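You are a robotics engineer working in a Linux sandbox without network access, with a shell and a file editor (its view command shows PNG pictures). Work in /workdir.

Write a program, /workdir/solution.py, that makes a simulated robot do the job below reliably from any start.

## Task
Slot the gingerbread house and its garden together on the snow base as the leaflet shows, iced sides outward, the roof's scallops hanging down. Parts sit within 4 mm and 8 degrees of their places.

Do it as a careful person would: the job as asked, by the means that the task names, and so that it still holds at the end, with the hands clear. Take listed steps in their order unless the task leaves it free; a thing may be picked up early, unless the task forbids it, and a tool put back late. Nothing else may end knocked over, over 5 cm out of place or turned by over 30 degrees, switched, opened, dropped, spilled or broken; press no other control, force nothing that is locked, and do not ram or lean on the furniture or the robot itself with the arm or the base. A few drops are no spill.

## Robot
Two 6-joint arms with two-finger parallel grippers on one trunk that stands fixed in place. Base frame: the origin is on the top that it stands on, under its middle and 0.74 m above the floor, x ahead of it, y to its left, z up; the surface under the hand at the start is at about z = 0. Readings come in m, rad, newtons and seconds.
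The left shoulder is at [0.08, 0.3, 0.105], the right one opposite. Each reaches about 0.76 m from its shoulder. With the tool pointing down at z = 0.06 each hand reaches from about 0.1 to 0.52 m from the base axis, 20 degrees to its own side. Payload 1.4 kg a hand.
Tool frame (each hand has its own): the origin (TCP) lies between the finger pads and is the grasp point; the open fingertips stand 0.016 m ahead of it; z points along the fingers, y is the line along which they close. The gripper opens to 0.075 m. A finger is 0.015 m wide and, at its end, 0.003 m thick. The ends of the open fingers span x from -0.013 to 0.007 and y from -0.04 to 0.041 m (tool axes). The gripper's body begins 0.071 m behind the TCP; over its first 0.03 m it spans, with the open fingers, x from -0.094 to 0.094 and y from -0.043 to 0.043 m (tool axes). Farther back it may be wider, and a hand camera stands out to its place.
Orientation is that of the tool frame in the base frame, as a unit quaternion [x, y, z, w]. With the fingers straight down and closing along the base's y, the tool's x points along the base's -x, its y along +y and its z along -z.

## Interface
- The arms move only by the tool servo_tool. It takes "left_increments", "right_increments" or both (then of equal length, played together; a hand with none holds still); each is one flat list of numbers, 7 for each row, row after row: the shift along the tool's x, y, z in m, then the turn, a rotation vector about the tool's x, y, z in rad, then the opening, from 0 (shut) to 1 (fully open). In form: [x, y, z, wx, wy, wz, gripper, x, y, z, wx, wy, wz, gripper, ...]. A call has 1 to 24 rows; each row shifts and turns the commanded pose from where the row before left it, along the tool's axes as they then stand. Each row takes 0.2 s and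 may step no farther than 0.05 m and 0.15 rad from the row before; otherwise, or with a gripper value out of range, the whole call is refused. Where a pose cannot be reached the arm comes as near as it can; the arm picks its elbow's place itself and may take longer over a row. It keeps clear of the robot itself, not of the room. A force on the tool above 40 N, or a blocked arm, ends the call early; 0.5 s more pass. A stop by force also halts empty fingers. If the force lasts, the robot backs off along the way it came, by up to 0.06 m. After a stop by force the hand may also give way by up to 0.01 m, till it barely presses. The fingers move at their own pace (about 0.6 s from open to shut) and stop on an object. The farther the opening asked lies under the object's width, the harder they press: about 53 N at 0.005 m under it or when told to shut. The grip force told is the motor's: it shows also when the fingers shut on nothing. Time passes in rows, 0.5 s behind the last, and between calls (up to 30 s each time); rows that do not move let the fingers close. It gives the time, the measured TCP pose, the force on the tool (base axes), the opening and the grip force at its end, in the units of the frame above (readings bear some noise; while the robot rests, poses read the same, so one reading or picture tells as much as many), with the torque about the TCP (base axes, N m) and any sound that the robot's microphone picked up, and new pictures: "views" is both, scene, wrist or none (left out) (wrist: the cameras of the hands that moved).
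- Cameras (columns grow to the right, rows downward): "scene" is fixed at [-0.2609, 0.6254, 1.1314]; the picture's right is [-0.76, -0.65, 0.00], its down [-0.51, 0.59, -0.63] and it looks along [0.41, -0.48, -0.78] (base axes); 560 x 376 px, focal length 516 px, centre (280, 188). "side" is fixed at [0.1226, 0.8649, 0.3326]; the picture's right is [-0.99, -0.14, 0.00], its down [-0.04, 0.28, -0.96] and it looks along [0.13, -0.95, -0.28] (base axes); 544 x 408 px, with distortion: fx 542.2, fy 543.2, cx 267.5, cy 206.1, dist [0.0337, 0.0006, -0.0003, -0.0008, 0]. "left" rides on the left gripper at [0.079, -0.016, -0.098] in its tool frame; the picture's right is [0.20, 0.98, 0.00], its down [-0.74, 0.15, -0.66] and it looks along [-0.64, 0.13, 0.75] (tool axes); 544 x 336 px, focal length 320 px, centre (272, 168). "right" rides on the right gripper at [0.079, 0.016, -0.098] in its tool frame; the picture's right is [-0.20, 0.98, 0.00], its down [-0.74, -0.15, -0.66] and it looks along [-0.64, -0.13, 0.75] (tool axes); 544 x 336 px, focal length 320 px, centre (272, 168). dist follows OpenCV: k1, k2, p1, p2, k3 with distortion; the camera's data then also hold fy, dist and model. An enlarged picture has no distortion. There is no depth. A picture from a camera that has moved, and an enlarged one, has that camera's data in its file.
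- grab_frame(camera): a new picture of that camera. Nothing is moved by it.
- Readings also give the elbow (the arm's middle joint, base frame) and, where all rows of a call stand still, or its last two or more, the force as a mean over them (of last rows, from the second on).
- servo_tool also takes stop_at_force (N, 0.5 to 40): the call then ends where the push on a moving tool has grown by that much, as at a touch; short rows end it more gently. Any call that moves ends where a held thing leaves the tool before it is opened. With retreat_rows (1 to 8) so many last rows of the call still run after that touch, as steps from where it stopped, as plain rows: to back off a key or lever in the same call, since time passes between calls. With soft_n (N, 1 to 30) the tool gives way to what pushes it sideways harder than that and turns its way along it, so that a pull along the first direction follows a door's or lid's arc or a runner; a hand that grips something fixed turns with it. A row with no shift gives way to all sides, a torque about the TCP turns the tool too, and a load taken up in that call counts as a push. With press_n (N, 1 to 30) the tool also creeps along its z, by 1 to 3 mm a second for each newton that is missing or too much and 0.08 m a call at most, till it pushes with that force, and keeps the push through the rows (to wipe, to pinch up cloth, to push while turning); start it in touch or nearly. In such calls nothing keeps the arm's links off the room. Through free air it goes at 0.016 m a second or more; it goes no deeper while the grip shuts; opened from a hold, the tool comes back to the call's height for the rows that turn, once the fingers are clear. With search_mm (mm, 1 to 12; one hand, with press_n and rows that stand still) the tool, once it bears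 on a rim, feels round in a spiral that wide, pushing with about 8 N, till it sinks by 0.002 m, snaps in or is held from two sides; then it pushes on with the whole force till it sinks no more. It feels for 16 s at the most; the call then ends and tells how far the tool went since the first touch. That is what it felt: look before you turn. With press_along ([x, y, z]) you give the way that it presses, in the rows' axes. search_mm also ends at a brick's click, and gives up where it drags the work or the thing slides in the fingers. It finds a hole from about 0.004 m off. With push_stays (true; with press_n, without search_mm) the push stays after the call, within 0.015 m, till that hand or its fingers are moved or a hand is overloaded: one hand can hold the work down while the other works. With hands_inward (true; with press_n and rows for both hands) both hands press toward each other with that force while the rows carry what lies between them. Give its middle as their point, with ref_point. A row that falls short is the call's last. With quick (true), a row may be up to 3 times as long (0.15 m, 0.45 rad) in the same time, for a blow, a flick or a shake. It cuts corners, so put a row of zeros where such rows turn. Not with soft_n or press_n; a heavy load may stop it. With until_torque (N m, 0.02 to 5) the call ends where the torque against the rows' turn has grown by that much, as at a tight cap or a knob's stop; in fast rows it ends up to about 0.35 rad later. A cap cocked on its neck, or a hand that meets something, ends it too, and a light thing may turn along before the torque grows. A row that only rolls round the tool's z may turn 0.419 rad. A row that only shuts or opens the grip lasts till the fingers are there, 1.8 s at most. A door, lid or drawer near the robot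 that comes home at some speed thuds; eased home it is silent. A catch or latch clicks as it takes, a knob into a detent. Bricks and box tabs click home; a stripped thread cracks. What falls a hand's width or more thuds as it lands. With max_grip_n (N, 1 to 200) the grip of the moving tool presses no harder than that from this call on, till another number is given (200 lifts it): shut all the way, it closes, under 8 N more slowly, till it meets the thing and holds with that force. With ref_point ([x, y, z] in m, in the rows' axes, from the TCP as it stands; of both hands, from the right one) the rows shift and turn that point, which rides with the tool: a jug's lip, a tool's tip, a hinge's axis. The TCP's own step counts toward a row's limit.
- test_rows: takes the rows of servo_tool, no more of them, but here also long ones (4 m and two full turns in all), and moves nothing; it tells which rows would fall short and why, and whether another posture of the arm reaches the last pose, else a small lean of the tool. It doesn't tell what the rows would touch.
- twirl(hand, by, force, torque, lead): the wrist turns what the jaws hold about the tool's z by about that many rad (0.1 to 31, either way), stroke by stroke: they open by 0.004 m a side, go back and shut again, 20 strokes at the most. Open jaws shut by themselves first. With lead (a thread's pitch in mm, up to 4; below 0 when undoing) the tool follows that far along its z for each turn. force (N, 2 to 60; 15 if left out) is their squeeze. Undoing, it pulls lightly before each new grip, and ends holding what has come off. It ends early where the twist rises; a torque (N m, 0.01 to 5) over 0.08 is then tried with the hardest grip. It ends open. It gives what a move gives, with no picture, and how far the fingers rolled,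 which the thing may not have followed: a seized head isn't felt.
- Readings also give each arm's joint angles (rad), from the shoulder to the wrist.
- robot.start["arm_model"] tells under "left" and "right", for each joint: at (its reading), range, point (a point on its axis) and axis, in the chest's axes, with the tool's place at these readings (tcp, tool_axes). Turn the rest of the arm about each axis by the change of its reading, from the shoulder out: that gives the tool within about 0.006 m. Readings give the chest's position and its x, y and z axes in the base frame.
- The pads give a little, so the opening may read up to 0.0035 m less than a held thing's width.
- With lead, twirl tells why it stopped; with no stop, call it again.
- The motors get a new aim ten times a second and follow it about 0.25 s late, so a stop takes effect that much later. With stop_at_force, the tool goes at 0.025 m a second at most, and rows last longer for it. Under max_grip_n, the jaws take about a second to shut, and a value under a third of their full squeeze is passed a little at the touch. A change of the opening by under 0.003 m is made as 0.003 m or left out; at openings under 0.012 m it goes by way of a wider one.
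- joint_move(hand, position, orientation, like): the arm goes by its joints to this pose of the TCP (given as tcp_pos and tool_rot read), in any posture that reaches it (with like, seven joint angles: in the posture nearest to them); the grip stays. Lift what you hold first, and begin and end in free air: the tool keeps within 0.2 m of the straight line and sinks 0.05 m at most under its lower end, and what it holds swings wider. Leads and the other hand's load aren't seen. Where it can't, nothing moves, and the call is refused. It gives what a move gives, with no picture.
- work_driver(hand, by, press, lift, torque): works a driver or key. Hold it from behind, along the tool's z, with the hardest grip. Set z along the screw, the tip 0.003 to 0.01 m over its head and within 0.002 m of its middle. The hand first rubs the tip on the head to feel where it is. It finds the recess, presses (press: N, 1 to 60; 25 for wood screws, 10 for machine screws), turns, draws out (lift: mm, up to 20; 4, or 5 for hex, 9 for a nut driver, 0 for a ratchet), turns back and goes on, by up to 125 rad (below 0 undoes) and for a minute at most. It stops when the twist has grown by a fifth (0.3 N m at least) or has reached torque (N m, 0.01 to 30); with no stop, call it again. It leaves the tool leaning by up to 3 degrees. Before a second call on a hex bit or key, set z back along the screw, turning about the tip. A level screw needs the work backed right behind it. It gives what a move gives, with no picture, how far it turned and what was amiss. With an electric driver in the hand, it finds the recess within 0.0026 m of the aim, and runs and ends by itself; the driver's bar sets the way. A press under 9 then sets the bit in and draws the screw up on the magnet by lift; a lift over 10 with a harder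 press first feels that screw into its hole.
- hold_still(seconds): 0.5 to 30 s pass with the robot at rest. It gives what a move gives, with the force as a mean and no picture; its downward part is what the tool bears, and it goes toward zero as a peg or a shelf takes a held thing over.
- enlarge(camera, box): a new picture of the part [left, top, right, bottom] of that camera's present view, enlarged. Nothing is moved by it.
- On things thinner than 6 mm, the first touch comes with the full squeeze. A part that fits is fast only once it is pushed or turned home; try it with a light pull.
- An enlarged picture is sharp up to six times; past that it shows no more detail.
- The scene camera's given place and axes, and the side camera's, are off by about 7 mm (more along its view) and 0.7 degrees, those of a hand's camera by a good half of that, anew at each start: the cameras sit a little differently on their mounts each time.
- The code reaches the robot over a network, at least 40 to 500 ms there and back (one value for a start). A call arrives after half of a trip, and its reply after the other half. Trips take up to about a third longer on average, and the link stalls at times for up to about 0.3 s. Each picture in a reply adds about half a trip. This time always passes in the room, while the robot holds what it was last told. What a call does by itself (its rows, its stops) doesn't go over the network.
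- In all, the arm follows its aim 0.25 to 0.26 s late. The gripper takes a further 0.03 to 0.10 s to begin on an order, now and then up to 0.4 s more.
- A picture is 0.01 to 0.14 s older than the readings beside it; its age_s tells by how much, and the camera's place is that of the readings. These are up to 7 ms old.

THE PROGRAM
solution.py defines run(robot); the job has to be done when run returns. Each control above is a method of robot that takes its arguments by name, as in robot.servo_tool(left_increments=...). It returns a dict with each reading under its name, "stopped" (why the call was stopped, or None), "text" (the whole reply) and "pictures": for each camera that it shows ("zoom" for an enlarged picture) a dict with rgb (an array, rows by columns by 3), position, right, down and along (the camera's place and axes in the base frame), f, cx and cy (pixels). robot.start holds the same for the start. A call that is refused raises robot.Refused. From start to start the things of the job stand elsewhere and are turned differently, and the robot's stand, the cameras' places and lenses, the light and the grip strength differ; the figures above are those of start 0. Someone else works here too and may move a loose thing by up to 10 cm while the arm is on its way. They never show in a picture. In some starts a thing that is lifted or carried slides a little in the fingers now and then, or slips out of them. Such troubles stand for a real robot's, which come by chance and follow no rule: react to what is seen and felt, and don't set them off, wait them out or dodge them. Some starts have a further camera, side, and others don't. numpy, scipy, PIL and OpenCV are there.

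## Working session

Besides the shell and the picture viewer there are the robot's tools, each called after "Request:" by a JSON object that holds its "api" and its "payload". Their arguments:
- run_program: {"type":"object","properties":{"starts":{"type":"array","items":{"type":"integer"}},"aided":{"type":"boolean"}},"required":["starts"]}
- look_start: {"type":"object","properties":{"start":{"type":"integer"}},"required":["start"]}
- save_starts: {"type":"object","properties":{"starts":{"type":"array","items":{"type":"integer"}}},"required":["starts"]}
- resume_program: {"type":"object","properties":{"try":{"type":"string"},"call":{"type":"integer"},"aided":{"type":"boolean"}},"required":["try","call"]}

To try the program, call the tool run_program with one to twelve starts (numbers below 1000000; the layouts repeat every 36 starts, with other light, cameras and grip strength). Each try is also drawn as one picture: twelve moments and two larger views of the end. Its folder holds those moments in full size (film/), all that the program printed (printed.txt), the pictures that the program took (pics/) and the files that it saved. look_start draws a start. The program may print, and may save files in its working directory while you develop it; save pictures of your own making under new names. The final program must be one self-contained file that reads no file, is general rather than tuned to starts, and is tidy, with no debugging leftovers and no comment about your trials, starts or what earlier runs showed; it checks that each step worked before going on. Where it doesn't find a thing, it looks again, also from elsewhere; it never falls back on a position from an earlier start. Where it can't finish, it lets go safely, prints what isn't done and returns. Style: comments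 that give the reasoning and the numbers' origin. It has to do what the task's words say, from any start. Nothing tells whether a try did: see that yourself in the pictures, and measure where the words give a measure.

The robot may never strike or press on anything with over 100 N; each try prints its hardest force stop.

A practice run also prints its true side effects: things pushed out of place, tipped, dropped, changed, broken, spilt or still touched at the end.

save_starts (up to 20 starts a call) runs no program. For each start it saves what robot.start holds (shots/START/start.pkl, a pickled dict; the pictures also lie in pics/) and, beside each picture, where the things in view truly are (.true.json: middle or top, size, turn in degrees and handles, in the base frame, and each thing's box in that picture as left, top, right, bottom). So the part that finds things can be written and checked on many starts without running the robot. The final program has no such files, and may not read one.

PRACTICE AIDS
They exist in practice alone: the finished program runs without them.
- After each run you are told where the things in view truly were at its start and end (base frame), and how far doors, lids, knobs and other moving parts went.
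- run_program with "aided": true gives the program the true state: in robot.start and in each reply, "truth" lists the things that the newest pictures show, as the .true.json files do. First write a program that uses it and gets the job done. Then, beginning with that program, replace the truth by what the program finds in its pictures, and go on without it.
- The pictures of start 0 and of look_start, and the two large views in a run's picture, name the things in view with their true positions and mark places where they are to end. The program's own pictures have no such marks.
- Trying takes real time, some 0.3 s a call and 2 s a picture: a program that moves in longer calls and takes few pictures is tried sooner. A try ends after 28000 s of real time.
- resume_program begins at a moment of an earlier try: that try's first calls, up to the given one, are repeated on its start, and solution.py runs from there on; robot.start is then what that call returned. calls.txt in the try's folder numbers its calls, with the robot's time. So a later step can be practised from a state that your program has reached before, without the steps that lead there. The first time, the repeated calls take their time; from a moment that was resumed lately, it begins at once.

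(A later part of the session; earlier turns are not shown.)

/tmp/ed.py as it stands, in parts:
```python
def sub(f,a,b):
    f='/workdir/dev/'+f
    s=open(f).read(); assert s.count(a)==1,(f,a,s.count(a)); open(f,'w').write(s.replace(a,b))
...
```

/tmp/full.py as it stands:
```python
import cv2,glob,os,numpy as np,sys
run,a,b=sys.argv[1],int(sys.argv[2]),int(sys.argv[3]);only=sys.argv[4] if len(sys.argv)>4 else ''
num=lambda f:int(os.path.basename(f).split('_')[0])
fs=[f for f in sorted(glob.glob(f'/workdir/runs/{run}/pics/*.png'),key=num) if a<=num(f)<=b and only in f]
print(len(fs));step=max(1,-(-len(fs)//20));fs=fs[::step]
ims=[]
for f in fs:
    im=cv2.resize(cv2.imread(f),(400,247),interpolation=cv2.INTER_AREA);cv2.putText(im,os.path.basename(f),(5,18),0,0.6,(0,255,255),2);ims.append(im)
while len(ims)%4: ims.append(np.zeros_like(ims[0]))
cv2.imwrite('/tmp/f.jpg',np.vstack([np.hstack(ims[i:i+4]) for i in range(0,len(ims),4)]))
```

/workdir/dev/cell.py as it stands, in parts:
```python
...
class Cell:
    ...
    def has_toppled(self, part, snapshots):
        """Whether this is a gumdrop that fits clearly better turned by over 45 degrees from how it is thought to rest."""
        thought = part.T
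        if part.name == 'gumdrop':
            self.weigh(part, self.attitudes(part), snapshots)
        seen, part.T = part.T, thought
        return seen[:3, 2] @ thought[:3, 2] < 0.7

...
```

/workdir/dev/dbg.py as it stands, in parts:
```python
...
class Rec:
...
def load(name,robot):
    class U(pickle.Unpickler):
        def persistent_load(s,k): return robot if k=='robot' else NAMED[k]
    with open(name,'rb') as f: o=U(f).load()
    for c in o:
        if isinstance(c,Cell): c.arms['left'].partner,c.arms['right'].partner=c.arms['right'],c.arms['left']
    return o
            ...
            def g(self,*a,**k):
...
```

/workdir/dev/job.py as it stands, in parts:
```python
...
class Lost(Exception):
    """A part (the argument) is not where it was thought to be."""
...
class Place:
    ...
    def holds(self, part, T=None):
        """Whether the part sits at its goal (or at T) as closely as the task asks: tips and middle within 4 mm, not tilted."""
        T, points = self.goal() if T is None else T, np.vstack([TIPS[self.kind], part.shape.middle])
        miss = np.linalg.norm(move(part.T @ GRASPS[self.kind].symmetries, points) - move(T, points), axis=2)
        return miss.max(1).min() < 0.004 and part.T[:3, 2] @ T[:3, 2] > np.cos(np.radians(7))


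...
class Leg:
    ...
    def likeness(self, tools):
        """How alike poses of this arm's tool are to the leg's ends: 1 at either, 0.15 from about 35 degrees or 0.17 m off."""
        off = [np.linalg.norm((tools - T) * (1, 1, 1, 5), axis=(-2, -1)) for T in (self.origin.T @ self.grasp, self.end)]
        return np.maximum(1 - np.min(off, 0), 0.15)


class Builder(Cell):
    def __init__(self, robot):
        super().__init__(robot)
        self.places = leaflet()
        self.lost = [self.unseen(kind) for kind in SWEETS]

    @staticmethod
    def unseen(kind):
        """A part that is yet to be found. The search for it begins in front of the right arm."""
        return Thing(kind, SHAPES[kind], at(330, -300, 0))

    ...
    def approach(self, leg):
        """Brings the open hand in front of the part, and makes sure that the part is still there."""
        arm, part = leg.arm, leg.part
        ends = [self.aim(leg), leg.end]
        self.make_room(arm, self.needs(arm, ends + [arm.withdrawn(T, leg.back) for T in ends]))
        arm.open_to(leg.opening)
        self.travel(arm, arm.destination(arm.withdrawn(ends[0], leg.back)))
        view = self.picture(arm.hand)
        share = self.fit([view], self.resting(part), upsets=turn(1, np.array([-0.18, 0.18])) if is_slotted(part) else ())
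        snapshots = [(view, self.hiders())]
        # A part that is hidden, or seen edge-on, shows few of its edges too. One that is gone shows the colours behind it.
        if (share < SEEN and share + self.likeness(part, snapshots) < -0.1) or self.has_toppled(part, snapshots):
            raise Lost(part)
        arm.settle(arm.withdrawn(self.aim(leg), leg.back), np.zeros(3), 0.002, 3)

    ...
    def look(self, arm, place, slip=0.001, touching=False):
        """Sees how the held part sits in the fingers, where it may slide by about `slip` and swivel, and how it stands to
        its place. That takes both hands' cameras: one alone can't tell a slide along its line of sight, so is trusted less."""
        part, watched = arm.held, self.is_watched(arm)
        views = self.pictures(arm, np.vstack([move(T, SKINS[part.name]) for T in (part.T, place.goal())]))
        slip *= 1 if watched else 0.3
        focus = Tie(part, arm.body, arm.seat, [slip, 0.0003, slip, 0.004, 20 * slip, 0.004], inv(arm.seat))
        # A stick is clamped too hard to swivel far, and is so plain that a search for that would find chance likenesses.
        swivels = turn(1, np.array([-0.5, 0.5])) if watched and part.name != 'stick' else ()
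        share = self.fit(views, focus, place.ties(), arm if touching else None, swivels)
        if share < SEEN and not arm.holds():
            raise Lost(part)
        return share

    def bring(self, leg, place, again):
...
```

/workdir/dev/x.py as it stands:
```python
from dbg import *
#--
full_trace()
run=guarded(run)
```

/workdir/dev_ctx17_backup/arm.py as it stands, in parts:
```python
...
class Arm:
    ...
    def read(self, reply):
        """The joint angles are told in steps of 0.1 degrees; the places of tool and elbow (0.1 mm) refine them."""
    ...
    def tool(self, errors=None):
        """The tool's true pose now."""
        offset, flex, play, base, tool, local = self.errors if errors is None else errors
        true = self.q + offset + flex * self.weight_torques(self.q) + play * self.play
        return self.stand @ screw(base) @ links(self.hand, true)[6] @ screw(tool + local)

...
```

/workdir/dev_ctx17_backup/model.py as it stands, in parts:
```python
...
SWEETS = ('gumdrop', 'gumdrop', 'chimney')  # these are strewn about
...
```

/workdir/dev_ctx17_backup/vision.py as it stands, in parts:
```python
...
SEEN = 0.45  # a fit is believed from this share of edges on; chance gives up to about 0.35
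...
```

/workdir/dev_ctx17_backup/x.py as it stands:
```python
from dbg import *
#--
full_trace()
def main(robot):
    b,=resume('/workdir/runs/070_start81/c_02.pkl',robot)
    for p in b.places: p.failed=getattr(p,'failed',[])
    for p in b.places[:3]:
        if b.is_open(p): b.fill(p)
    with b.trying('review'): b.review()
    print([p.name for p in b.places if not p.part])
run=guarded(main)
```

```bash
cd /workdir/runs; cat > /tmp/ends.py <<'E'
import cv2,glob,os,numpy as np,sys,json
rows=[]
for d in sorted(glob.glob(f'/workdir/runs/{sys.argv[1]}_start*')):
    fs=sorted(glob.glob(d+'/pics/*.png'),key=lambda f:int(os.path.basename(f).split('_')[0]))
    fs=[f for f in fs if 'zoom' not in f][-12:];sc=[]
    for f in fs:
        im=cv2.imread(f);b,g,r=[im[...,i].astype(float) for i in range(3)]
        m=((r>80)&(g<0.42*r)&(b>0.8*g)).astype(np.uint8)
        n,lab,st,ce=cv2.connectedComponentsWithStats(cv2.morphologyEx(m,cv2.MORPH_OPEN,np.ones((5,5))))
        o=[i for i in np.argsort(-st[:,4]) if i and st[i,4]>150][:2]
        j=json.load(open(f[:-4]+'.json'))
        if len(o)==2 and np.linalg.norm(ce[o[0]]-ce[o[1]])<170: sc.append((st[o[1],4]*(1.3+j['along'][2]),f,ce[o].mean(0)))
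    ims=[]
    for _,f,c in sorted(sc,key=lambda s:-s[0])[:3]:
        c=cv2.resize(cv2.getRectSubPix(cv2.imread(f),(220,110),tuple(map(float,c))),(400,200),interpolation=cv2.INTER_CUBIC)
        cv2.putText(c,d.split('_')[-1]+' '+os.path.basename(f),(5,190),0,0.5,(0,255,255),1);ims.append(c)
    ims+=[np.zeros((200,400,3),np.uint8)]*(3-len(ims));rows.append(np.hstack(ims))
cv2.imwrite('/tmp/g.jpg',np.vstack(rows))
E
python3 /tmp/ends.py 075; sed -n '/===== back gumdrop/,/===== chimney/p' 075_start18/log.txt | grep -E "=====|> (next_leg|has_toppled|weigh|find|take|deliver|inspect|confirm|lift)|  !|PRINT" | cut -c1-210; grep -hE "> (weigh|find)" 075_start{18,21,24,96}/log.txt | grep -A1 -B1 "> find" | grep -v "^--" | cut -c1-150 | head -30; tail -qn1 075_*/log.txt
```

```text
[560 1082] ===== back gumdrop
[560 1115]   > next_leg (0) back gumdrop EMPTY right [ 511.8 -306.4    8.6] [ 179.6   90.  -177.9] -> rest [ 320.4 -340.    17.6] [-180.   90.    0.] grasp [-16.9  -4.5  10.3] [ 90.   0. 105.] w22
[569 1153]   > weigh (0) gumdrop [ 512.4 -305.6    8.6] [158.   89.9 158.8] (np.float64(0.9090909090909091), np.float64(0.4672307038777092))
[569 1153]   > has_toppled (0) gumdrop [ 512.5 -305.6    8.6] [163.2  89.9 164.2] False
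[586 1174]   > take (14) right tcp [ 523.5 -310.6   25.5] [-179.9  -15.    90.6] open 20.2 F2.7 
[587 1176]   > lift (1) right tcp [ 523.1 -310.4   38.6] [-179.7  -15.1   90.4] open 20.2 F2.2 
[615 1226]   > deliver (28) r tips [ 0.1  0.2 -0.5  0.1  0.2 -0.5] rot [ 0.2  1.2 -0.1] F2.6 f[-3.   0.2  2.6] rest
[617 1260]   > next_leg (0) back gumdrop EMPTY right [ 320.4 -340.    17.6] [-180.   90.    0.] -> back gumdrop [426.   25.  141.3] [0. 0. 0.] grasp [-9.2  0.  21.2] [180. -45.   0.] w17
[625 1295]   > weigh (0) gumdrop [ 321.6 -341.6   16.9] [  3.4  88.3 176.5] (np.float64(0.7017543859649122), np.float64(0.38420762921450846))
[625 1295]   > has_toppled (0) gumdrop [ 321.4 -341.6   16.9] [  3.4  88.4 177.1] False
[630 1301]   ! take Stopped ['the part has moved'] 
[632 1303] PRINT back gumdrop: the part has moved
[632 1343]   > next_leg (0) back gumdrop EMPTY right [ 323.2 -343.    16.9] [  3.3  88.4 176.9] -> back gumdrop [426.   25.  141.3] [0. 0. 0.] grasp [-9.2  0.  21.2] [180. -45.   0.] w17
[636 1368]   > weigh (0) gumdrop [ 307.1 -341.    16.9] [-163.4   89.5 -164.7] (np.float64(0.6909090909090909), np.float64(0.4530097878696823))
[636 1368]   > has_toppled (0) gumdrop [ 321.7 -342.6   16.9] [  3.4  88.4 176.1] True
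[636 1368]   ! approach Lost ['gumdrop'] 
[636 1368] PRINT back gumdrop: the gumdrop is not where it should be
[655 1421]   > weigh (0) gumdrop [ 320.3 -341.1   17.8] [161.2  89.9 -19.5] (np.float64(0.8154506437768241), np.float64(0.7803916253555532))
[655 1421]   > find (19) gumdrop [ 320.3 -341.1   17.8] [161.2  89.9 -19.5] True
[655 1454]   > next_leg (19) back gumdrop EMPTY right [ 320.3 -341.1   17.8] [161.2  89.9 -19.5] -> back gumdrop [426.   25.  141.3] [0. 0. 0.] grasp [-9.2  0.  21.2] [180. -45.   0.] w17
[660 1485]   > weigh (0) gumdrop [ 304.2 -338.8   17.5] [166.7  89.6 154.3] (np.float64(0.5614035087719298), np.float64(0.3935048837834618))
[660 1485]   > has_toppled (0) gumdrop [ 320.7 -340.9   17.8] [157.6  89.9 -24.6] True
[660 1485]   ! approach Lost ['gumdrop'] 
[660 1485] PRINT back gumdrop: the gumdrop is not where it should be
[679 1535]   > weigh (0) gumdrop [ 320.9 -341.2   17.8] [159.6  89.8 -21.4] (np.float64(0.7338709677419355), np.float64(0.7780931379373895))
[679 1535]   > find (19) gumdrop [ 320.9 -341.2   17.8] [159.6  89.8 -21.4] True
[679 1565]   > next_leg (19) back gumdrop EMPTY right [ 320.9 -341.2   17.8] [159.6  89.8 -21.4] -> back gumdrop [426.   25.  141.3] [0. 0. 0.] grasp [-9.2  0.  21.2] [180. -45.   0.] w17
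[684 1593]   > weigh (0) gumdrop [ 321.7 -341.1   17.8] [149.8  89.9 -32.7] (np.float64(0.38461538461538464), np.float64(0.40433200921875384))
[684 1593]   > has_toppled (0) gumdrop [ 321.4 -341.    17.8] [155.8  89.9 -26.1] False
[694 1605]   > take (9) right tcp [ 299.6 -340.1   26.3] [-179.9   45.   178.3] open 16.6 F5.3 
[695 1606]   > lift (1) right tcp [ 298.6 -339.9   37.7] [180.   44.4 178.1] open 16.6 F4.9 
[697 1614]   ! bring Stopped ['stopped in row 24 (right hand): the held thing left the tool; the commanded pose is now the measured one'] 
[722 1651]   > deliver (27) r tips [0.1 0.3 1.  0.1 0.3 1. ] rot [-0.4  1.8 -0. ] F4.9 f[-1.9 -1.5  0. ] back gumdrop
[727 1656]   > inspect (3) right tcp [432.8   1.4 177.1] [-176.9  -45.2  102.3] open 30.6 F0.1 
[727 1656] ===== front gumdrop
[727 1670]   > next_leg (0) front gumdrop EMPTY right [ 204.8 -352.5    8.6] [110.2  90.  -77. ] -> rest [ 320.4 -340.    17.6] [-180.   90.    0.] grasp [-17.5   0.   10.3] [-90.   0. -90.] w22
[734 1695]   > weigh (0) gumdrop [ 205.  -353.     8.6] [  16.2   89.9 -172.6] (np.float64(0.8545454545454545), np.float64(0.5025377846925945))
[734 1695]   > has_toppled (0) gumdrop [ 205.  -352.9    8.6] [  29.3   89.9 -159.3] False
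[754 1715]   > take (19) right tcp [ 194.8 -352.2   27.2] [180.    0.2  80. ] open 19.4 F2.4 
[755 1716]   > lift (1) right tcp [ 194.5 -352.7   39.9] [-180.     0.2   79.8] open 19.4 F2.8 
[777 1750]   > deliver (22) r tips [-0.8  0.1  0.3 -0.8  0.1  0.3] rot [ 0.3  1.2 -0. ] F2.7 f[-2.9 -0.6  3.4] rest
[779 1769]   > next_leg (0) front gumdrop EMPTY right [ 320.4 -340.    17.6] [-180.   90.    0.] -> front gumdrop [364.   25.  141.3] [0. 0. 0.] grasp [-9.2  0.  21.2] [180. -45.   0.] w17
[787 1797]   > weigh (0) gumdrop [ 318.9 -340.6   17. ] [ -1.7  88.6 173.3] (np.float64(0.6), np.float64(0.3917568689700466))
[787 1797]   > has_toppled (0) gumdrop [ 320.5 -340.5   17.6] [  23.9   90.  -158.6] False
[796 1807]   > take (6) right tcp [ 299.5 -339.7   25.9] [-179.8   44.9  177.8] open 16.4 F5.1 
[797 1809]   > lift (1) right tcp [ 298.9 -339.7   38.3] [-179.9   44.6  177.7] open 16.4 F4.5 
[821 1857]   > deliver (24) r tips [0.2 0.5 0.  0.2 0.5 0. ] rot [-1.4  0.8  0.2] F4.7 f[ 0.6 -1.9  0.2] front gumdrop
[826 1865]   > inspect (3) right tcp [338.8  33.2 176.4] [177.4 -45.4 -13. ] open 31.3 F0.1 
[826 1865] ===== chimney
[52 115]   > weigh (0) gumdrop [ 204.8 -352.5    8.6] [110.2  90.  -77. ] (np.float64(0.6451612903225806), np.float64(0.7254464538987339))
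[52 115]   > find (8) gumdrop [ 204.8 -352.5    8.6] [110.2  90.  -77. ] True
[61 169]   > weigh (0) gumdrop [ 511.8 -306.4    8.6] [ 179.6   90.  -177.9] (np.float64(0.8111587982832618), np.float64(0.7500930945919019))
[61 169]   > find (9) gumdrop [ 511.8 -306.4    8.6] [ 179.6   90.  -177.9] True
[67 210]   > weigh (0) chimney [ 438.3 -407.8    9.8] [ 11.1  89.6 -77. ] (np.float64(0.8728813559322034), np.float64(0.6156443216750138))
[67 210]   > find (6) chimney [ 438.3 -407.8    9.8] [ 11.1  89.6 -77. ] True
[569 1153]   > weigh (0) gumdrop [ 512.4 -305.6    8.6] [158.   89.9 158.8] (np.float64(0.9090909090909091), np.float64(0.4672307038777092))
[655 1421]   > weigh (0) gumdrop [ 320.3 -341.1   17.8] [161.2  89.9 -19.5] (np.float64(0.8154506437768241), np.float64(0.7803916253555532))
[655 1421]   > find (19) gumdrop [ 320.3 -341.1   17.8] [161.2  89.9 -19.5] True
[660 1485]   > weigh (0) gumdrop [ 304.2 -338.8   17.5] [166.7  89.6 154.3] (np.float64(0.5614035087719298), np.float64(0.3935048837834618))
[679 1535]   > weigh (0) gumdrop [ 320.9 -341.2   17.8] [159.6  89.8 -21.4] (np.float64(0.7338709677419355), np.float64(0.7780931379373895))
[679 1535]   > find (19) gumdrop [ 320.9 -341.2   17.8] [159.6  89.8 -21.4] True
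[684 1593]   > weigh (0) gumdrop [ 321.7 -341.1   17.8] [149.8  89.9 -32.7] (np.float64(0.38461538461538464), np.float64(0.40433200921875384))
[54 139]   > weigh (0) gumdrop [ 437.5 -128.     9.1] [-0.   0.1 -0. ] (np.float64(0.5807860262008734), np.float64(0.7438936746005798))
[54 139]   > find (9) gumdrop [ 437.5 -128.     9.1] [-0.   0.1 -0. ] True
[63 211]   > weigh (0) gumdrop [ 511.2 -304.4    8.6] [-177.1   89.9  178.1] (np.float64(0.825531914893617), np.float64(0.6627631866188606))
[63 211]   > find (9) gumdrop [ 511.2 -304.4    8.6] [-177.1   89.9  178.1] True
[70 251]   > weigh (0) chimney [ 348.  -409.     9.9] [ 69.7  89.7 -21.8] (np.float64(0.812), np.float64(0.634017881985796))
[70 251]   > find (7) chimney [ 348.  -409.     9.9] [ 69.7  89.7 -21.8] True
[692 1379]   > weigh (0) gumdrop [ 437.5 -128.5    9.1] [-0.   0.2 -0. ] (np.float64(0.7142857142857143), np.float64(0.3918545482581625))
[1066 2197]   > weigh (0) chimney [483.4  50.4  36.9] [-170.6   90.     0. ] (np.float64(0.0410958904109589), np.float64(0.2995392723892189))
[1066 2197]   > find (63) chimney [397.6  23.6 158.1] [-0.1  0.1  0.1] False
[1082 2227]   > weigh (0) chimney [ 239.6 -383.7    9. ] [   0.     0.  -170.6] (np.float64(0.03896103896103896), np.float64(0.1753173453318809))
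[1088 2244]   > weigh (0) chimney [ 356.8 -428.1    9.9] [82.4 89.8  1.4] (np.float64(0.7408906882591093), np.float64(0.6269953875707777))
[1088 2244]   > find (22) chimney [ 356.8 -428.1    9.9] [82.4 89.8  1.4] True
[1399 2788]   > weigh (0) man [287.2 -48.3  16.1] [-0.7 -0.1  0.5] (np.float64(0.46579804560260585), np.float64(0.46339761237129745))
[52 139]   > weigh (0) gumdrop [ 363.9 -263.1    9.1] [ 0.2  0.3 -0. ] (np.float64(0.7844827586206896), np.float64(0.6851935555999122))
[52 139]   > find (9) gumdrop [ 363.9 -263.1    9.1] [ 0.2  0.3 -0. ] True
[61 220]   > weigh (0) gumdrop [ 202.7 -183.7    8.6] [-85.9  90.   94.6] (np.float64(0.8019323671497585), np.float64(0.4893932810753003))
[61 220]   > find (9) gumdrop [ 202.7 -183.7    8.6] [-85.9  90.   94.6] True
[1243 2720] END cpu 578
[1573 3109] END cpu 557
[1126 2424] END cpu 409
[1139 2410] END cpu 399
```

View /tmp/g.jpg

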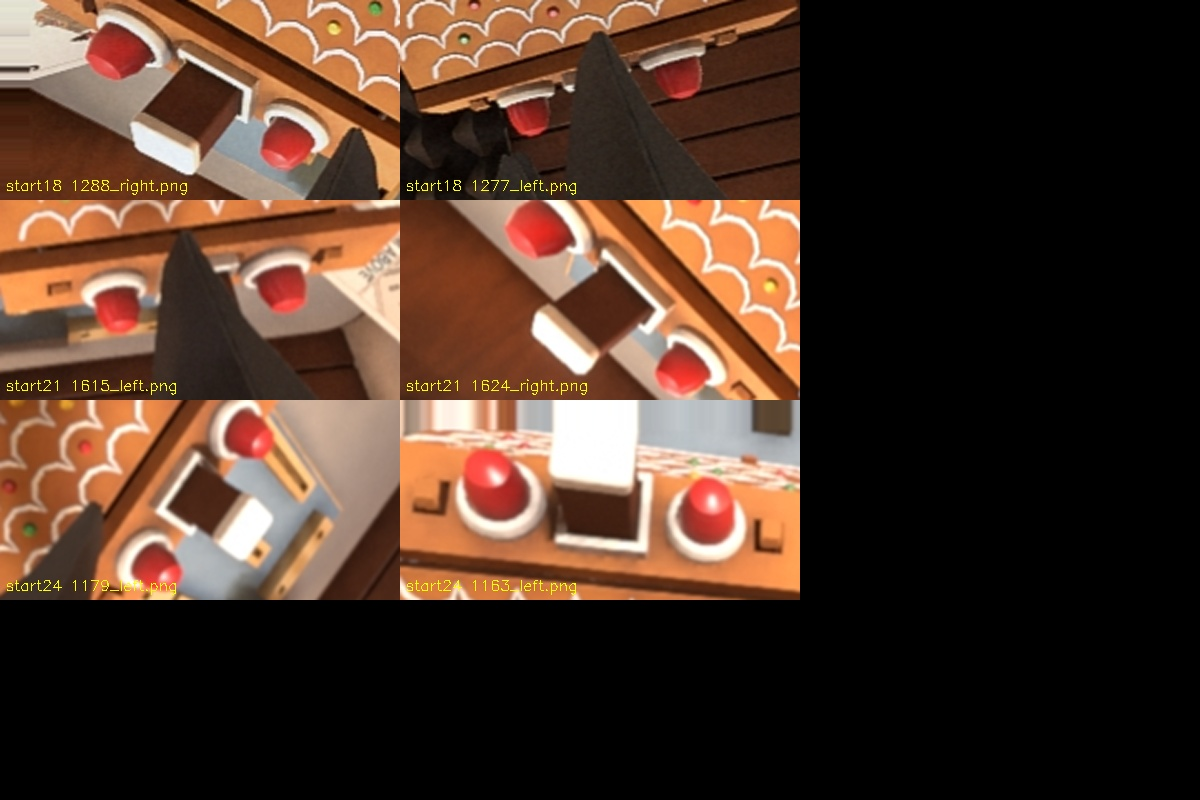

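```bash
cd /workdir/runs; sed -n '/===== chimney/,/===== left stick/p' 075_start21/log.txt | grep -E "=====|> (next_leg|spot|weigh|find|take|deliver|inspect|confirm|lift|pinch)|  !|PRINT|REPLY" | cut -c1-200; grep -B22 "has_toppled.*True" 075_start18/log.txt | grep -E "polish|fit" | awk '{printf "%s ", ($3=="fit")? "\nfit "$4" "$8 : $6}'; echo; python3 /tmp/full.py 075_start96 1165 1300
```

```text
[974 1974] ===== chimney
[974 1975]   > next_leg (0) chimney EMPTY right [ 348.  -409.     9.9] [ 69.7  89.7 -21.8] -> chimney [395.   25.  141.3] [0. 0. 0.] grasp [-12.   0.  25.] [-0. 85. -0.] w20
[990 1999]   > pinch (2) right tcp [ 347.6 -434.1   22.2] [179.6   5.7  89.5] open 19.8 F6.1 6.10
[990 1999]   > take (7) right tcp [ 347.6 -434.1   22.2] [179.6   5.7  89.5] open 19.8 F6.1 
[991 2001]   > lift (1) right tcp [ 347.5 -434.2   35.9] [179.4   5.7  89.9] open 19.8 F6.6 
[992 2004] REPLY stopped in row 6 (right hand): the held thing left the tool; the commanded pose is now the measured one []
[993 2005]   ! bring Stopped ['stopped in row 6 (right hand): the held thing left the tool; the commanded pose is now the measured one'] 
[1001 2021]   ! look Lost ['chimney'] 
[1001 2021]   ! bring Lost ['chimney'] 
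[1001 2021]   ! deliver Lost ['chimney'] 
[1003 2025] PRINT chimney: the chimney is not where it should be
[1014 2044]   > spot (0) chimney 0.37 [ 51.2 262.3   9.9] [-41.3  90.    0. ]
[1026 2075]   > spot (0) chimney 0.38 [ 54.2 281.4   0. ] [  0.    0.  102.7]
[1026 2075]   > weigh (0) chimney [ 54.2 281.4   0. ] [  0.    0.  102.7] (np.float64(0.018691588785046728), np.float64(0.22774473904310555))
[1026 2077]   > spot (0) chimney 0.37 [429.5 -57.3  36.9] [102.1 -90.    0. ]
[1037 2103]   > spot (0) chimney 0.09 [431.7 -56.1  36.9] [ 88.1 -90.    0. ]
[1037 2106]   > spot (0) chimney 0.35 [473.3  61.6  36.9] [72.1 90.   0. ]
[1046 2127]   > spot (0) chimney 0.42 [453.5  53.6  36.9] [-178.7  -90.     0. ]
[1046 2127]   > weigh (0) chimney [453.5  53.6  36.9] [-178.7  -90.     0. ] (np.float64(0.0847457627118644), np.float64(0.30701168484355773))
[1046 2130]   > spot (0) chimney 0.40 [487.9  56.4  36.9] [-173.8   90.     0. ]
[1052 2147]   > spot (0) chimney 0.50 [482.7  41.1  36.9] [-163.2   90.     0. ]
[1052 2147]   > weigh (0) chimney [482.7  41.1  36.9] [-163.2   90.     0. ] (np.float64(0.0847457627118644), np.float64(0.35183067473141283))
[1052 2150]   > spot (0) chimney 0.46 [479.3  37.9  36.9] [-168.4   90.     0. ]
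[1059 2170]   > spot (0) chimney 0.53 [483.5  46.2  36.9] [-161.2   90.     0. ]
[1059 2170]   > weigh (0) chimney [483.5  46.2  36.9] [-161.2   90.     0. ] (np.float64(0.057692307692307696), np.float64(0.27971101766815876))
[1059 2176]   > spot (0) chimney 0.42 [468.1  58.6  36.9] [-61.8  90.    0. ]
[1066 2197]   > spot (0) chimney 0.56 [483.4  50.4  36.9] [-170.6   90.     0. ]
[1066 2197]   > weigh (0) chimney [483.4  50.4  36.9] [-170.6   90.     0. ] (np.float64(0.0410958904109589), np.float64(0.2995392723892189))
[1066 2197]   > find (63) chimney [397.6  23.6 158.1] [-0.1  0.1  0.1] False
[1075 2214]   > spot (0) chimney 0.25 [ 226.8 -404.9   18.9] [-115.2  -90.     0. ]
[1082 2227]   > spot (0) chimney 0.21 [ 239.6 -383.7    9. ] [   0.     0.  -170.6]
[1082 2227]   > weigh (0) chimney [ 239.6 -383.7    9. ] [   0.     0.  -170.6] (np.float64(0.03896103896103896), np.float64(0.1753173453318809))
[1082 2229]   > spot (0) chimney 0.52 [ 356.2 -439.2    0. ] [  0.    0.  -58.2]
[1088 2244]   > spot (0) chimney 0.72 [ 354.4 -431.9    9.9] [73.3 90.   0. ]
[1088 2244]   > weigh (0) chimney [ 356.8 -428.1    9.9] [82.4 89.8  1.4] (np.float64(0.7408906882591093), np.float64(0.6269953875707777))
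[1088 2244]   > find (22) chimney [ 356.8 -428.1    9.9] [82.4 89.8  1.4] True
[1088 2253]   > next_leg (85) chimney EMPTY right [ 356.8 -428.1    9.9] [82.4 89.8  1.4] -> rest [ 310.  -322.    18.9] [90. 90.  0.] grasp [-11.8   0.   11.9] [-0. 80. -0.] w20
[1101 2270]   > pinch (2) right tcp [ 359.2 -440.1   22.5] [179.8  10.7  97.7] open 19.9 F3.0 3.00
[1101 2270]   > take (7) right tcp [ 359.2 -440.1   22.5] [179.8  10.7  97.7] open 19.9 F3.0 
[1102 2271]   > lift (1) right tcp [ 358.4 -439.8   35.7] [179.7  10.6  97.7] open 19.9 F2.9 
[1125 2311]   > deliver (23) r tips [-0.4  0.3  0.7 -0.4  0.4  0.2] rot [-0.6  1.2  0.2] F3.1 f[-2.5 -0.3  4.2] rest
[1127 2317]   > next_leg (0) chimney EMPTY right [ 310.  -322.    18.9] [90. 90.  0.] -> chimney [395.   25.  141.3] [0. 0. 0.] grasp [-11.3   0.   30.1] [180.  70. 180.] w20
[1141 2336]   > pinch (2) right tcp [ 309.2 -352.1   32. ] [179.3 -19.9  90.9] open 19.8 F4.6 4.60
[1141 2336]   > take (7) right tcp [ 309.2 -352.1   32. ] [179.3 -19.9  90.9] open 19.8 F4.6 
[1142 2338]   > lift (1) right tcp [ 308.8 -351.6   45.6] [179.4 -19.9  90.8] open 19.8 F4.6 
[1167 2383]   > deliver (25) r tips [ 0.5 -0.2  0.4  0.4 -0.2 -0.4] rot [-2.   1.   0.2] F4.2 f[-0.2 -1.4  1.5] chimney
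[1172 2390]   > inspect (3) right tcp [361.2  26.7 179. ] [-175.3   70.7 -174.9] open 33.8 F0.1 
[1172 2390] ===== left stick
0.31 0.29 0.19 0.60 0.64 0.59 0.23 0.17 0.16 0.40 0.31 0.21 0.30 0.53 0.44 0.46 0.19 0.26 0.26 0.56 
11
```

View /tmp/f.jpg

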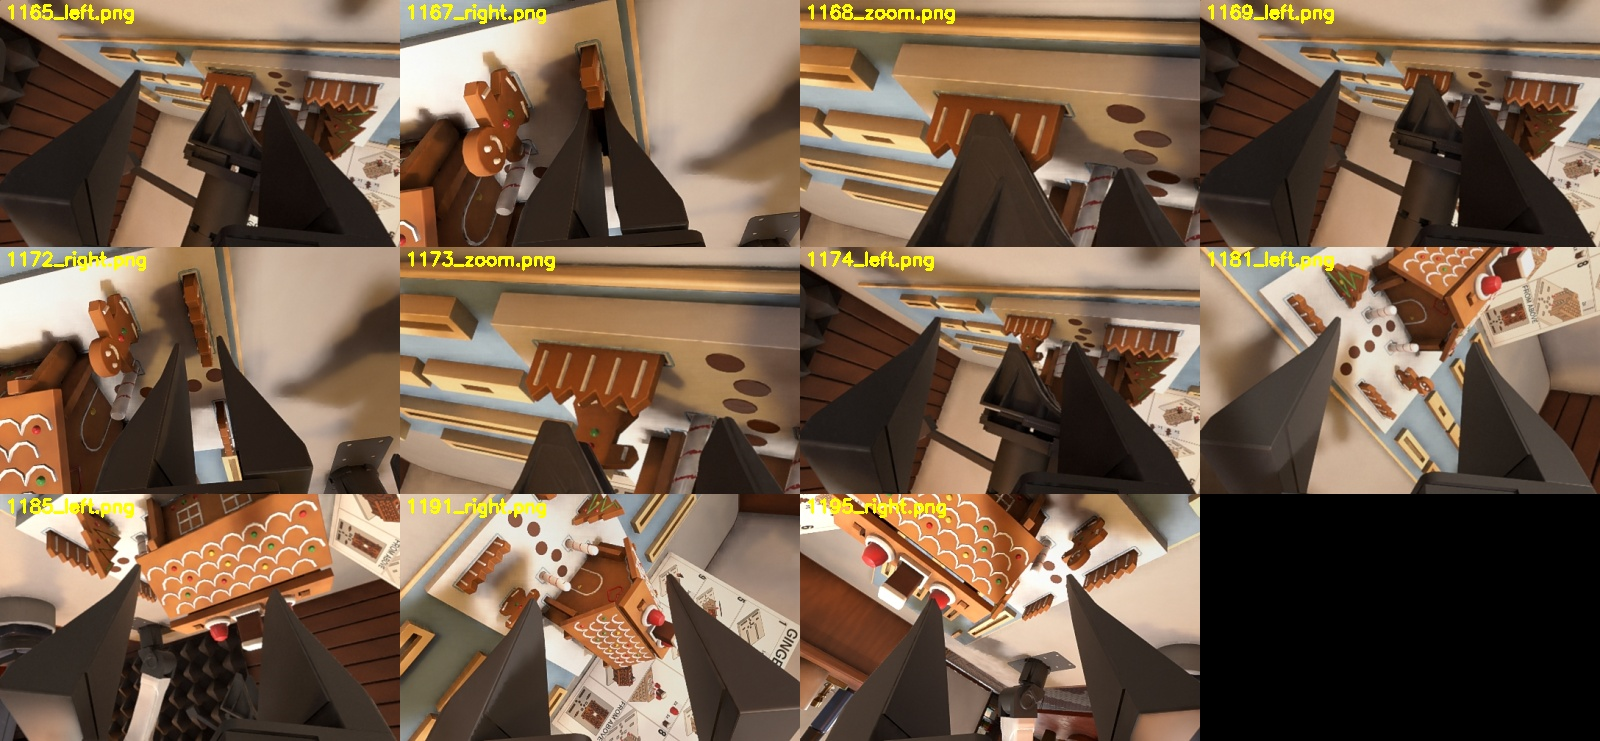

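```bash
cd /workdir/dev; grep -n "squeeze\|def read\|self.held" arm.py; sed -n '/    def __init__(self, robot, hand/,/    def holds/p' arm.py | head -110; sed -n '/    def play_rows/,/    def follow/p' arm.py | head -50
```

```text
73:        self.held = self.seat = None  # the part in the hand, and its pose in the tool's frame
78:    def read(self, reply):
93:        self.squeeze = reply[hand + '_finger_force']
167:        return self.squeeze > 0.6 and self.opening > 0.004
171:        return move(self.seat, SKINS[self.held.name]) if self.held else None
308:    def pinch(self, width, squeeze):
309:        """Closes to about `squeeze` under a thing's width and returns the force. The full grip would break gingerbread,
311:        where they are, and squeeze hard if they stall short of what is asked, so no more than the width is asked for."""
312:        wanted = (width - squeeze) * 1000
314:            # An order of 2 mm is made as 3 mm, which leaves the last mm for the squeeze.
316:            if self.opening * 1000 > wanted + 2.3 and self.squeeze < 1:
326:        return self.squeeze
    def __init__(self, robot, hand):
        self.robot, self.hand, self.stand = robot, hand, np.eye(4)
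        self.errors, self.covariance = self.GUESS.copy(), np.diag(self.DOUBT.ravel() ** 2)
        self.eye, self.lens = camera_mount(hand), robot.start['pictures'][hand]
        self.heading, self.play = np.zeros(6), np.zeros(6)
        self.grip, self.q, self.partner = 1.0, None, None
        self.held = self.seat = None  # the part in the hand, and its pose in the tool's frame
        self.read(robot.start)
        self.command, self.order, self.run_up = self.measured, self.q, np.array([0, 0, 0, 12, 24, 17]) / 1000
        self.body = Thing(hand, gripper_shape(self.opening), self.tool(), rough=True)

    def read(self, reply):
        """The joint angles are told in steps of 0.1 degrees; the places of tool and elbow (0.1 mm) refine them."""
        hand = self.hand
        q = np.delete(reply[hand + '_joint angles'], 2)
        self.measured = pose(Rot.from_quat(reply[hand + '_tool_rot']).as_matrix(), reply[hand + '_tcp_pos'])
        frames = links(hand, q)
        axes, origins = joint_axes(hand, frames), frames[:, :3, 3]
        J = np.vstack([np.cross(axes, origins[6] - origins[:6]).T * 8, axes.T,
                       np.cross(axes, origins[2] - origins[:6]).T * (8, 8, 0, 0, 0, 0), np.eye(6)])
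        miss = np.r_[(self.measured[:3, 3] - origins[6]) * 8, twist(self.measured @ inv(frames[6]))[3:],
                     (reply[hand + '_elbow'] - origins[2]) * 8, np.zeros(6)]
        q = q + np.linalg.lstsq(J, miss, rcond=None)[0]
        if self.q is not None:
            self.play = np.clip(self.play + (q - self.q) / self.PLAY, -1, 1)
        self.q, self.opening, self.force = q, reply[hand + '_opening'], np.array(reply[hand + '_wrist_force'])
        self.squeeze = reply[hand + '_finger_force']

    def weight_torques(self, q):
        frames = links(self.hand, q)
        axes, torques = joint_axes(self.hand, frames), np.zeros(6)
        for link, mass, place in self.MASSES:
            lever = move(frames[link], place) - frames[:link + 1, :3, 3]
            torques[:link + 1] += 9.81 * mass * (axes[:link + 1, 1] * lever[:, 0] - axes[:link + 1, 0] * lever[:, 1])
        return torques

    def friction(self, q):
        return self.FRICTION + self.DRAG * np.abs(self.weight_torques(q))

    def frames(self, q):
        """The true frames of joints and tool in the kit's frame, good enough for planning."""
        offset, flex, _, base, tool, local = self.errors
        frames = self.stand @ screw(base) @ links(self.hand, q + offset + flex * self.weight_torques(self.q))
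        frames[..., 6, :, :] = frames[..., 6, :, :] @ screw(tool + local)
        return frames

    def tool(self, errors=None):
        """The tool's true pose now."""
        offset, flex, play, base, tool, local = self.errors if errors is None else errors
        true = self.q + offset + flex * self.weight_torques(self.q) + play * self.play
        return self.stand @ screw(base) @ links(self.hand, true)[6] @ screw(tool + local)

    def joints(self, T):
        """The readings at which the tool is truly at T, leaving the play aside."""
        offset, flex, _, base, tool, local = self.errors
        q = inverse_kinematics(self.hand, inv(self.stand @ screw(base)) @ T @ inv(screw(tool + local))) - offset
        return q - flex * self.weight_torques(q if q.ndim == 1 and np.isfinite(q).all() else self.q)

    def destination(self, T):
        """The same for the end of a move. In a new posture, the tool's rest in this one won't count."""
        q = self.joints(T)
        return self.joints(T @ screw(self.errors[5])) if np.abs(q - self.q).max() > self.FAR else q

    def withdrawn(self, T, distance):
        """The tool drawn straight back from T. Where the wrist would near its stop, the tool leans outward as it goes."""
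        T = T @ shift(np.multiply.outer(distance, (0, 0, -1)))
        q = self.joints(T)
        lean = 0.75 * np.clip(np.nan_to_num(q[..., 3], nan=np.pi) - HIGH[3] + 0.2, 0, 0.4)
        azimuth = turn(2, -SIDE[self.hand] * q[..., 0])
        return about(T[..., :3, 3], azimuth @ turn(1, -lean) @ inv(azimuth)) @ T

    def doubt(self):
        """The covariance of the tool's pose, and how that pose depends on the errors."""
        back = inv(self.tool())
        H = np.array([twist(back @ self.tool(self.errors + step.reshape(6, 6))) for step in np.eye(36) * 1e-5]).T / 1e-5
        return H @ self.covariance @ H.T + self.SCATTER, H

    def learn(self, T, covariance):
        """Takes in the tool's pose as a fit found it, which began from tool() and doubt()."""
        before, H = self.doubt()
        gain = self.covariance @ H.T @ np.linalg.inv(before)
        self.errors = self.errors + (gain @ twist(inv(self.tool()) @ T)).reshape(6, 6)
        self.covariance = self.covariance - gain @ (before - covariance) @ gain.T

    def forget(self):
        """What was left over in the last posture tells nothing of the next; the rest may have drifted a little."""
        self.errors[5] = self.covariance[30:] = self.covariance[:, 30:] = 0
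        self.covariance += np.diag((self.DOUBT * np.c_[[0.004] * 5 + [1]]).ravel() ** 2)

    def balls(self, q, opening, sway=0.0):
        """Middles and radii of the balls that make up the arm at these joint angles, with room for the hand to `sway` (rad)."""
        frames, gripper = self.frames(q), gripper_balls(self.hand, opening)
        gripper[:, 3] -= sway * np.minimum(gripper[:, 2], 0)
        frame = frames[..., LINK_BALLS[:, 0], :, :]
        arm = (frame[..., :3, :3] @ LINK_BALLS[:, 1:4, None])[..., 0] / 1000 + frame[..., :3, 3]
        middles = np.concatenate([arm, move(frames[..., 6, :, :], gripper[:, :3])], -2)
        return middles, np.r_[LINK_BALLS[:, 4] / 1000, gripper[:, 3]]

    def holds(self):
    def play_rows(self, rows, **options):
        for k in range(0, len(rows), 24):
            reply = self.robot.servo_tool(**{self.hand + '_increments': np.ravel(rows[k:k + 24]).tolist()}, **options)
            self.hear(reply)
            if reply['stopped'] or 'out of reach' in reply['text']:
                self.command, self.order = self.measured, self.q
                self.relax()
                raise Stopped(reply['stopped'] or 'out of reach')

    def hear(self, reply):
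        """Both arms take in every reply, since the idle one creeps."""
        self.read(reply)
        self.partner.read(reply)

    def follow(self, path):
```

```bash
cd /workdir/dev; python3 - <<'E'
exec(open('/tmp/ed.py').read())
sub('arm.py',"""        self.held = self.seat = None  # the part in the hand, and its pose in the tool's frame
""","""        self.held = self.seat = None  # the part in the hand, and its pose in the tool's frame
        self.last_felt = None  # where that part had got to at the end of the last move that began with a grip on it
""")
sub('arm.py',"""        self.q, self.opening, self.force = q, reply[hand + '_opening'], np.array(reply[hand + '_wrist_force'])
        self.squeeze = reply[hand + '_finger_force']
""","""        was_holding = self.held and self.holds()
        self.q, self.opening, self.force = q, reply[hand + '_opening'], np.array(reply[hand + '_wrist_force'])
        self.squeeze = reply[hand + '_finger_force']
        if was_holding:
            self.last_felt = self.tool() @ self.seat
""")
sub('job.py',"""        if share < SEEN and not arm.holds():
            raise Lost(part)
""","""        if share < SEEN and not arm.holds():
            arm.held, part.T = None, arm.last_felt
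            raise Lost(part)
""")
sub('job.py',"""        if (share < SEEN and share + self.likeness(part, snapshots) < -0.1) or self.has_toppled(part, snapshots):
            raise Lost(part)
""","""        if share < SEEN and share + self.likeness(part, snapshots) < -0.1:
            raise Lost(part)
        # One view may mislead, as from a gumdrop's end. So the search that it sets off, which takes two, has the last word.
        self.doubted = part if part is not self.doubted and self.has_toppled(part, snapshots) else None
        if self.doubted:
            raise Lost(part)
""")
sub('job.py',"""        self.lost = [self.unseen(kind) for kind in SWEETS]
""","""        self.lost, self.doubted = [self.unseen(kind) for kind in SWEETS], None
""")
E
sed -n '/^def route/,/^class Grasps/p' plan.py | head -50; grep CHECKP ../runs/075_start21/log.txt | sed -n 10p;  sed 's/@RUN/075_start21/; s/@CK/09/; s/@UPTO/10/; s/^    for p in b.places: p.failed.*/    b.doubted=None/; /review/d' x_res.py > x.py; python3 build.py dbg x
```

```text
def route(arm, goal, things, load, margin=0.012):
    """Corners of a short free way in joint space, or None. Edges of a random map are tested only when they are wanted."""
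    def gap(q):
        return clearance(arm, q, arm.opening, things, load, margin + 0.001)
    ends = np.array([arm.q, goal])
    end_gaps = gap(ends)
    end_gaps -= 0.001 + 0.25 * np.abs(end_gaps)
    # Most ways go up, across and down, so each map has the ends raised by the shoulder, and drawn in by the elbow.
    lifts = np.array([(0, -up, bend * up, -0.5 * bend * up, 0, 0) for up in (0.07, 0.15, 0.3, 0.5, 0.8) for bend in (0, 0.7)])
    # Short ways are tried first. A large map has too many of those, so small ones are drawn again and again.
    for count in (0, *[25] * 6, *[60] * 6):
        nodes = ends[0] + RANDOM.uniform(-0.1, 1.1, (count, 1)) * (ends[1] - ends[0])
        nodes += RANDOM.standard_normal((count, 6)) * RANDOM.uniform(0.02, 0.16, (count, 1)) / np.maximum(LEVERS, 0.25)
        nodes[:, 1] -= RANDOM.uniform(0, 0.5, count)
        nodes = np.vstack([*(ends[:, None] + lifts * (RANDOM.uniform(0.5, 1.3, lifts.shape) if count else 1)), nodes])
        nodes = nodes[slack(nodes) > 0.06]
        nodes = np.vstack([ends, nodes[gap(nodes) > margin]])
        cost = span(nodes[:, None], nodes) + 0.03
        free = np.zeros(cost.shape, bool)
        for _ in range(150):
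            length, previous = dijkstra(cost, indices=0, return_predecessors=True)
            if np.isinf(length[1]):
                break
            way = [1]
            while way[0]:
                way.insert(0, previous[way[0]])
            for i, j in zip(way, way[1:]):
                if not free[i, j]:
                    q = np.linspace(nodes[i], nodes[j], int(cost[i, j] / 0.009))
                    # An end may be tighter than the margin; the way has to widen from there.
                    wanted = np.minimum(margin, (end_gaps + 0.06 * span(q[:, None], ends)).min(1))
                    if (gap(q) < wanted).any():
                        cost[i, j] = cost[j, i] = np.inf
                        break
                    free[i, j] = free[j, i] = True
            else:
                return nodes[way]
    return None


class Grasps:
[974 1974] CHECKPOINT 09 call 974
2542 lines
```

Request:
{"api": "resume_program", "payload": {"try": "075_start21", "call": 974}}

```text
start 21: the program ran to its end; ended at 1808 s after 129 calls; force stops 0; side effects: none; picture: runs/076_start21/film.png
truly, at the start (base frame, m): gingerbread side wall middle [0.24, 0.25, 0.047], turned -90.0 degrees; gingerbread side wall middle [0.31, 0.25, 0.047], turned -90.0 degrees; gingerbread door gable middle [0.4, -0.2, 0.071], turned -90.0 degrees; gingerbread window gable middle [0.475, -0.2, 0.071], turned -90.0 degrees; gingerbread roof panel middle [0.39, 0.25, 0.045], turned -90.0 degrees; gingerbread roof panel middle [0.465, 0.25, 0.045], turned -90.0 degrees; gingerbread ridge strip middle [0.3, 0.392, 0.026], turned -90.0 degrees; gingerbread chimney middle [0.347, -0.427, 0.01], turned -136.0 degrees; gumdrop middle [0.437, -0.128, 0.02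], turned -3.0 degrees; peppermint stick middle [0.385, -0.345, 0.042], turned -90.0 degrees; gingerbread fence middle [0.24, -0.155, 0.03], turned -90.0 degrees; gumdrop middle [0.522, -0.305, 0.008], turned -97.0 degrees; peppermint stick middle [0.455, -0.345, 0.042], turned -90.0 degrees; gingerbread fence middle [0.24, -0.245, 0.03], turned -90.0 degrees; gingerbread fir tree middle [0.32, -0.155, 0.05], turned -90.0 degrees; gingerbread man middle [0.32, -0.24, 0.047], turned -90.0 degrees
truly, at the end (base frame, m): gingerbread side wall middle [0.395, -0.019, 0.052], turned 0.0 degrees; gingerbread side wall middle [0.395, 0.071, 0.052], turned 180.0 degrees; gingerbread door gable middle [0.344, 0.026, 0.086], turned -90.0 degrees; gingerbread window gable middle [0.448, 0.026, 0.086], turned 90.0 degrees; gingerbread roof panel middle [0.395, 0.067, 0.106], turned -180.0 degrees; gingerbread roof panel middle [0.394, -0.015, 0.106], turned 0.0 degrees; gingerbread ridge strip middle [0.399, 0.026, 0.14], turned -90.0 degrees; gingerbread chimney middle [0.399, 0.026, 0.159], turned -180.0 degrees; gumdrop middle [0.43, 0.026, 0.152], turned 61.0 degrees; peppermint stick middle [0.385, -0.345, 0.042], turned -90.0 degrees; gingerbread fence middle [0.24, -0.155, 0.03], turned -90.0 degrees; gumdrop middle [0.367, 0.026, 0.152], turned -61.0 degrees; peppermint stick middle [0.455, -0.345, 0.042], turned -90.0 degrees; gingerbread fence middle [0.24, -0.245, 0.03], turned -90.0 degrees; gingerbread fir tree middle [0.32, -0.155, 0.05], turned -90.0 degrees; gingerbread man middle [0.32, -0.24, 0.047], turned -90.0 degrees
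chimney: the chimney is not where it should be
['left stick', 'right stick', 'tree', 'man', 'left fence', 'right fence']
```

```bash
cd /workdir/runs; grep -E "> (straighten|review|confirm)" 075_*/log.txt | cut -c1-150; grep -E "  ridge 0|polish.*ridge" 075_start21/log.txt | awk '{print $0}' | grep -oE "\[ ?39[0-9]\.[0-9 ]" | tr -d '[' | tr '\n' ' '; echo;  grep -E "  ridge 0|polish.*ridge" 076_start21/log.txt | grep -oE "\[ ?[34][09][0-9]\.[0-9 ]" | tr -d '[' | tr '\n' ' '; grep -E "> (find|inspect|confirm)" 076_start21/log.txt | cut -c1-150; grep -E "polish.*(door|window|roof|ridge)" 075_start21/log.txt | cut -c1-120 | tail -12
```

```text
075_start18/log.txt:[1106 2407]   > confirm (11) man [288.1 -48.2  16.7] [-0.2 -0.6 -0.7] 
075_start18/log.txt:[1240 2698]   > confirm (13) front gumdrop [363.   26.1 141.2] [-0.1 -1.4  0.5] 
075_start18/log.txt:[1240 2699]   > review (34)  
075_start18/log.txt:[1240 2699]   > straighten (0) ridge [394.   25.8 132.9] [0.2 0.1 0.5] False
075_start21/log.txt:[1399 2788]   > confirm (10) man [287.2 -48.3  16.1] [-0.7 -0.1  0.5] 
075_start21/log.txt:[1526 3011]   > confirm (10) chimney [397.8  25.5 140.6] [-0.1  0.3 -0. ] 
075_start21/log.txt:[1526 3012]   > review (30)  
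075_start21/log.txt:[1543 3044]   > straighten (17) ridge [395.7  25.7 133.7] [-0.2 -0.1  0.8] True
075_start21/log.txt:[1570 3096]   > confirm (11) chimney [396.5  25.5 141. ] [-0.5 -0.4 -0.6] 
075_start21/log.txt:[1570 3098]   > review (27)  
075_start21/log.txt:[1570 3098]   > straighten (0) ridge [395.8  25.2 133.5] [-0.1  0.  -0. ] False
075_start24/log.txt:[771 1643]   > confirm (11) chimney [394.4  26.  141. ] [-1.6 -0.6 -0.7] 
075_start24/log.txt:[1124 2413]   > confirm (11) chimney [394.6  26.3 140.8] [-0.7 -0.6 -0.6] 
075_start24/log.txt:[1124 2415]   > review (31)  
075_start24/log.txt:[1124 2415]   > straighten (0) ridge [394.1  26.2 133.2] [ 0.2 -0.1 -0.2] False
075_start96/log.txt:[1020 2113]   > confirm (11) man [287.9 -47.7  16.6] [-0.1 -0.7 -0.4] 
075_start96/log.txt:[1136 2402]   > review (21)  
075_start96/log.txt:[1136 2402]   > straighten (0) ridge [393.7  25.9 133.3] [ 0.5 -0.1 -0.3] False
392.6 393.1 393.1 394.1 394.3 393.8 393.8 392.5 394.3 394.9 394.9 393.6 393.6 391.8 394.9 395.2 395.6 394.7 395.2 395.4 395.4 395.4 395.2 397.  398.5 398.5 398.5 398.7 398.7 398.7 398.9 398.9 398.9 398.9 398.9 398.1 397.2 396.7 395.8 
398.6 398.9 398.9 399.  398.8 398.8 [1020 1510]   > find (16) chimney [ 351.7 -428.5    9.9] [ -33.    89.9 -123.8] True
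[1103 1672]   > inspect (3) right tcp [361.   26.  175.7] [-175.    69.2 -175.1] open 33.8 F0.0 
[1516 2985] polish 364 window 0.69 x1 [445.6  25.4  27.4] [ -0.2  -1.1 179.6]
[1516 2985] polish 365 door 0.75 x1 [341.9  25.3  26.8] [-0.3  1.2 -0.3]
[1516 2985] polish 366 roof 0.83 x1 [395.1  89.8  83.1] [  0.1  44.9 -89.8]
[1516 2985] polish 367 roof 0.88 x1 [393.4 -38.9  82.7] [-0.1 45.1 90.1]
[1516 2986] polish 368 ridge 0.60 x1 [398.1  25.3 133.3] [-0.  0.  0.]
[1559 3068] polish 398 window 0.58 x1 [445.8  25.7  27.5] [ -0.1  -1.2 179.6]
[1559 3068] polish 399 door 0.74 x1 [341.8  25.5  26.8] [-0.3  1.1 -0.3]
[1559 3069] polish 400 roof 0.85 x1 [394.8  89.9  83.2] [  0.3  44.9 -89.7]
[1559 3069] polish 401 roof 0.86 x1 [393.3 -38.6  83. ] [-0.1 44.9 90.2]
[1559 3069] polish 402 ridge 0.66 x1 [395.8  25.2 133.5] [-0.1  0.  -0. ]
```

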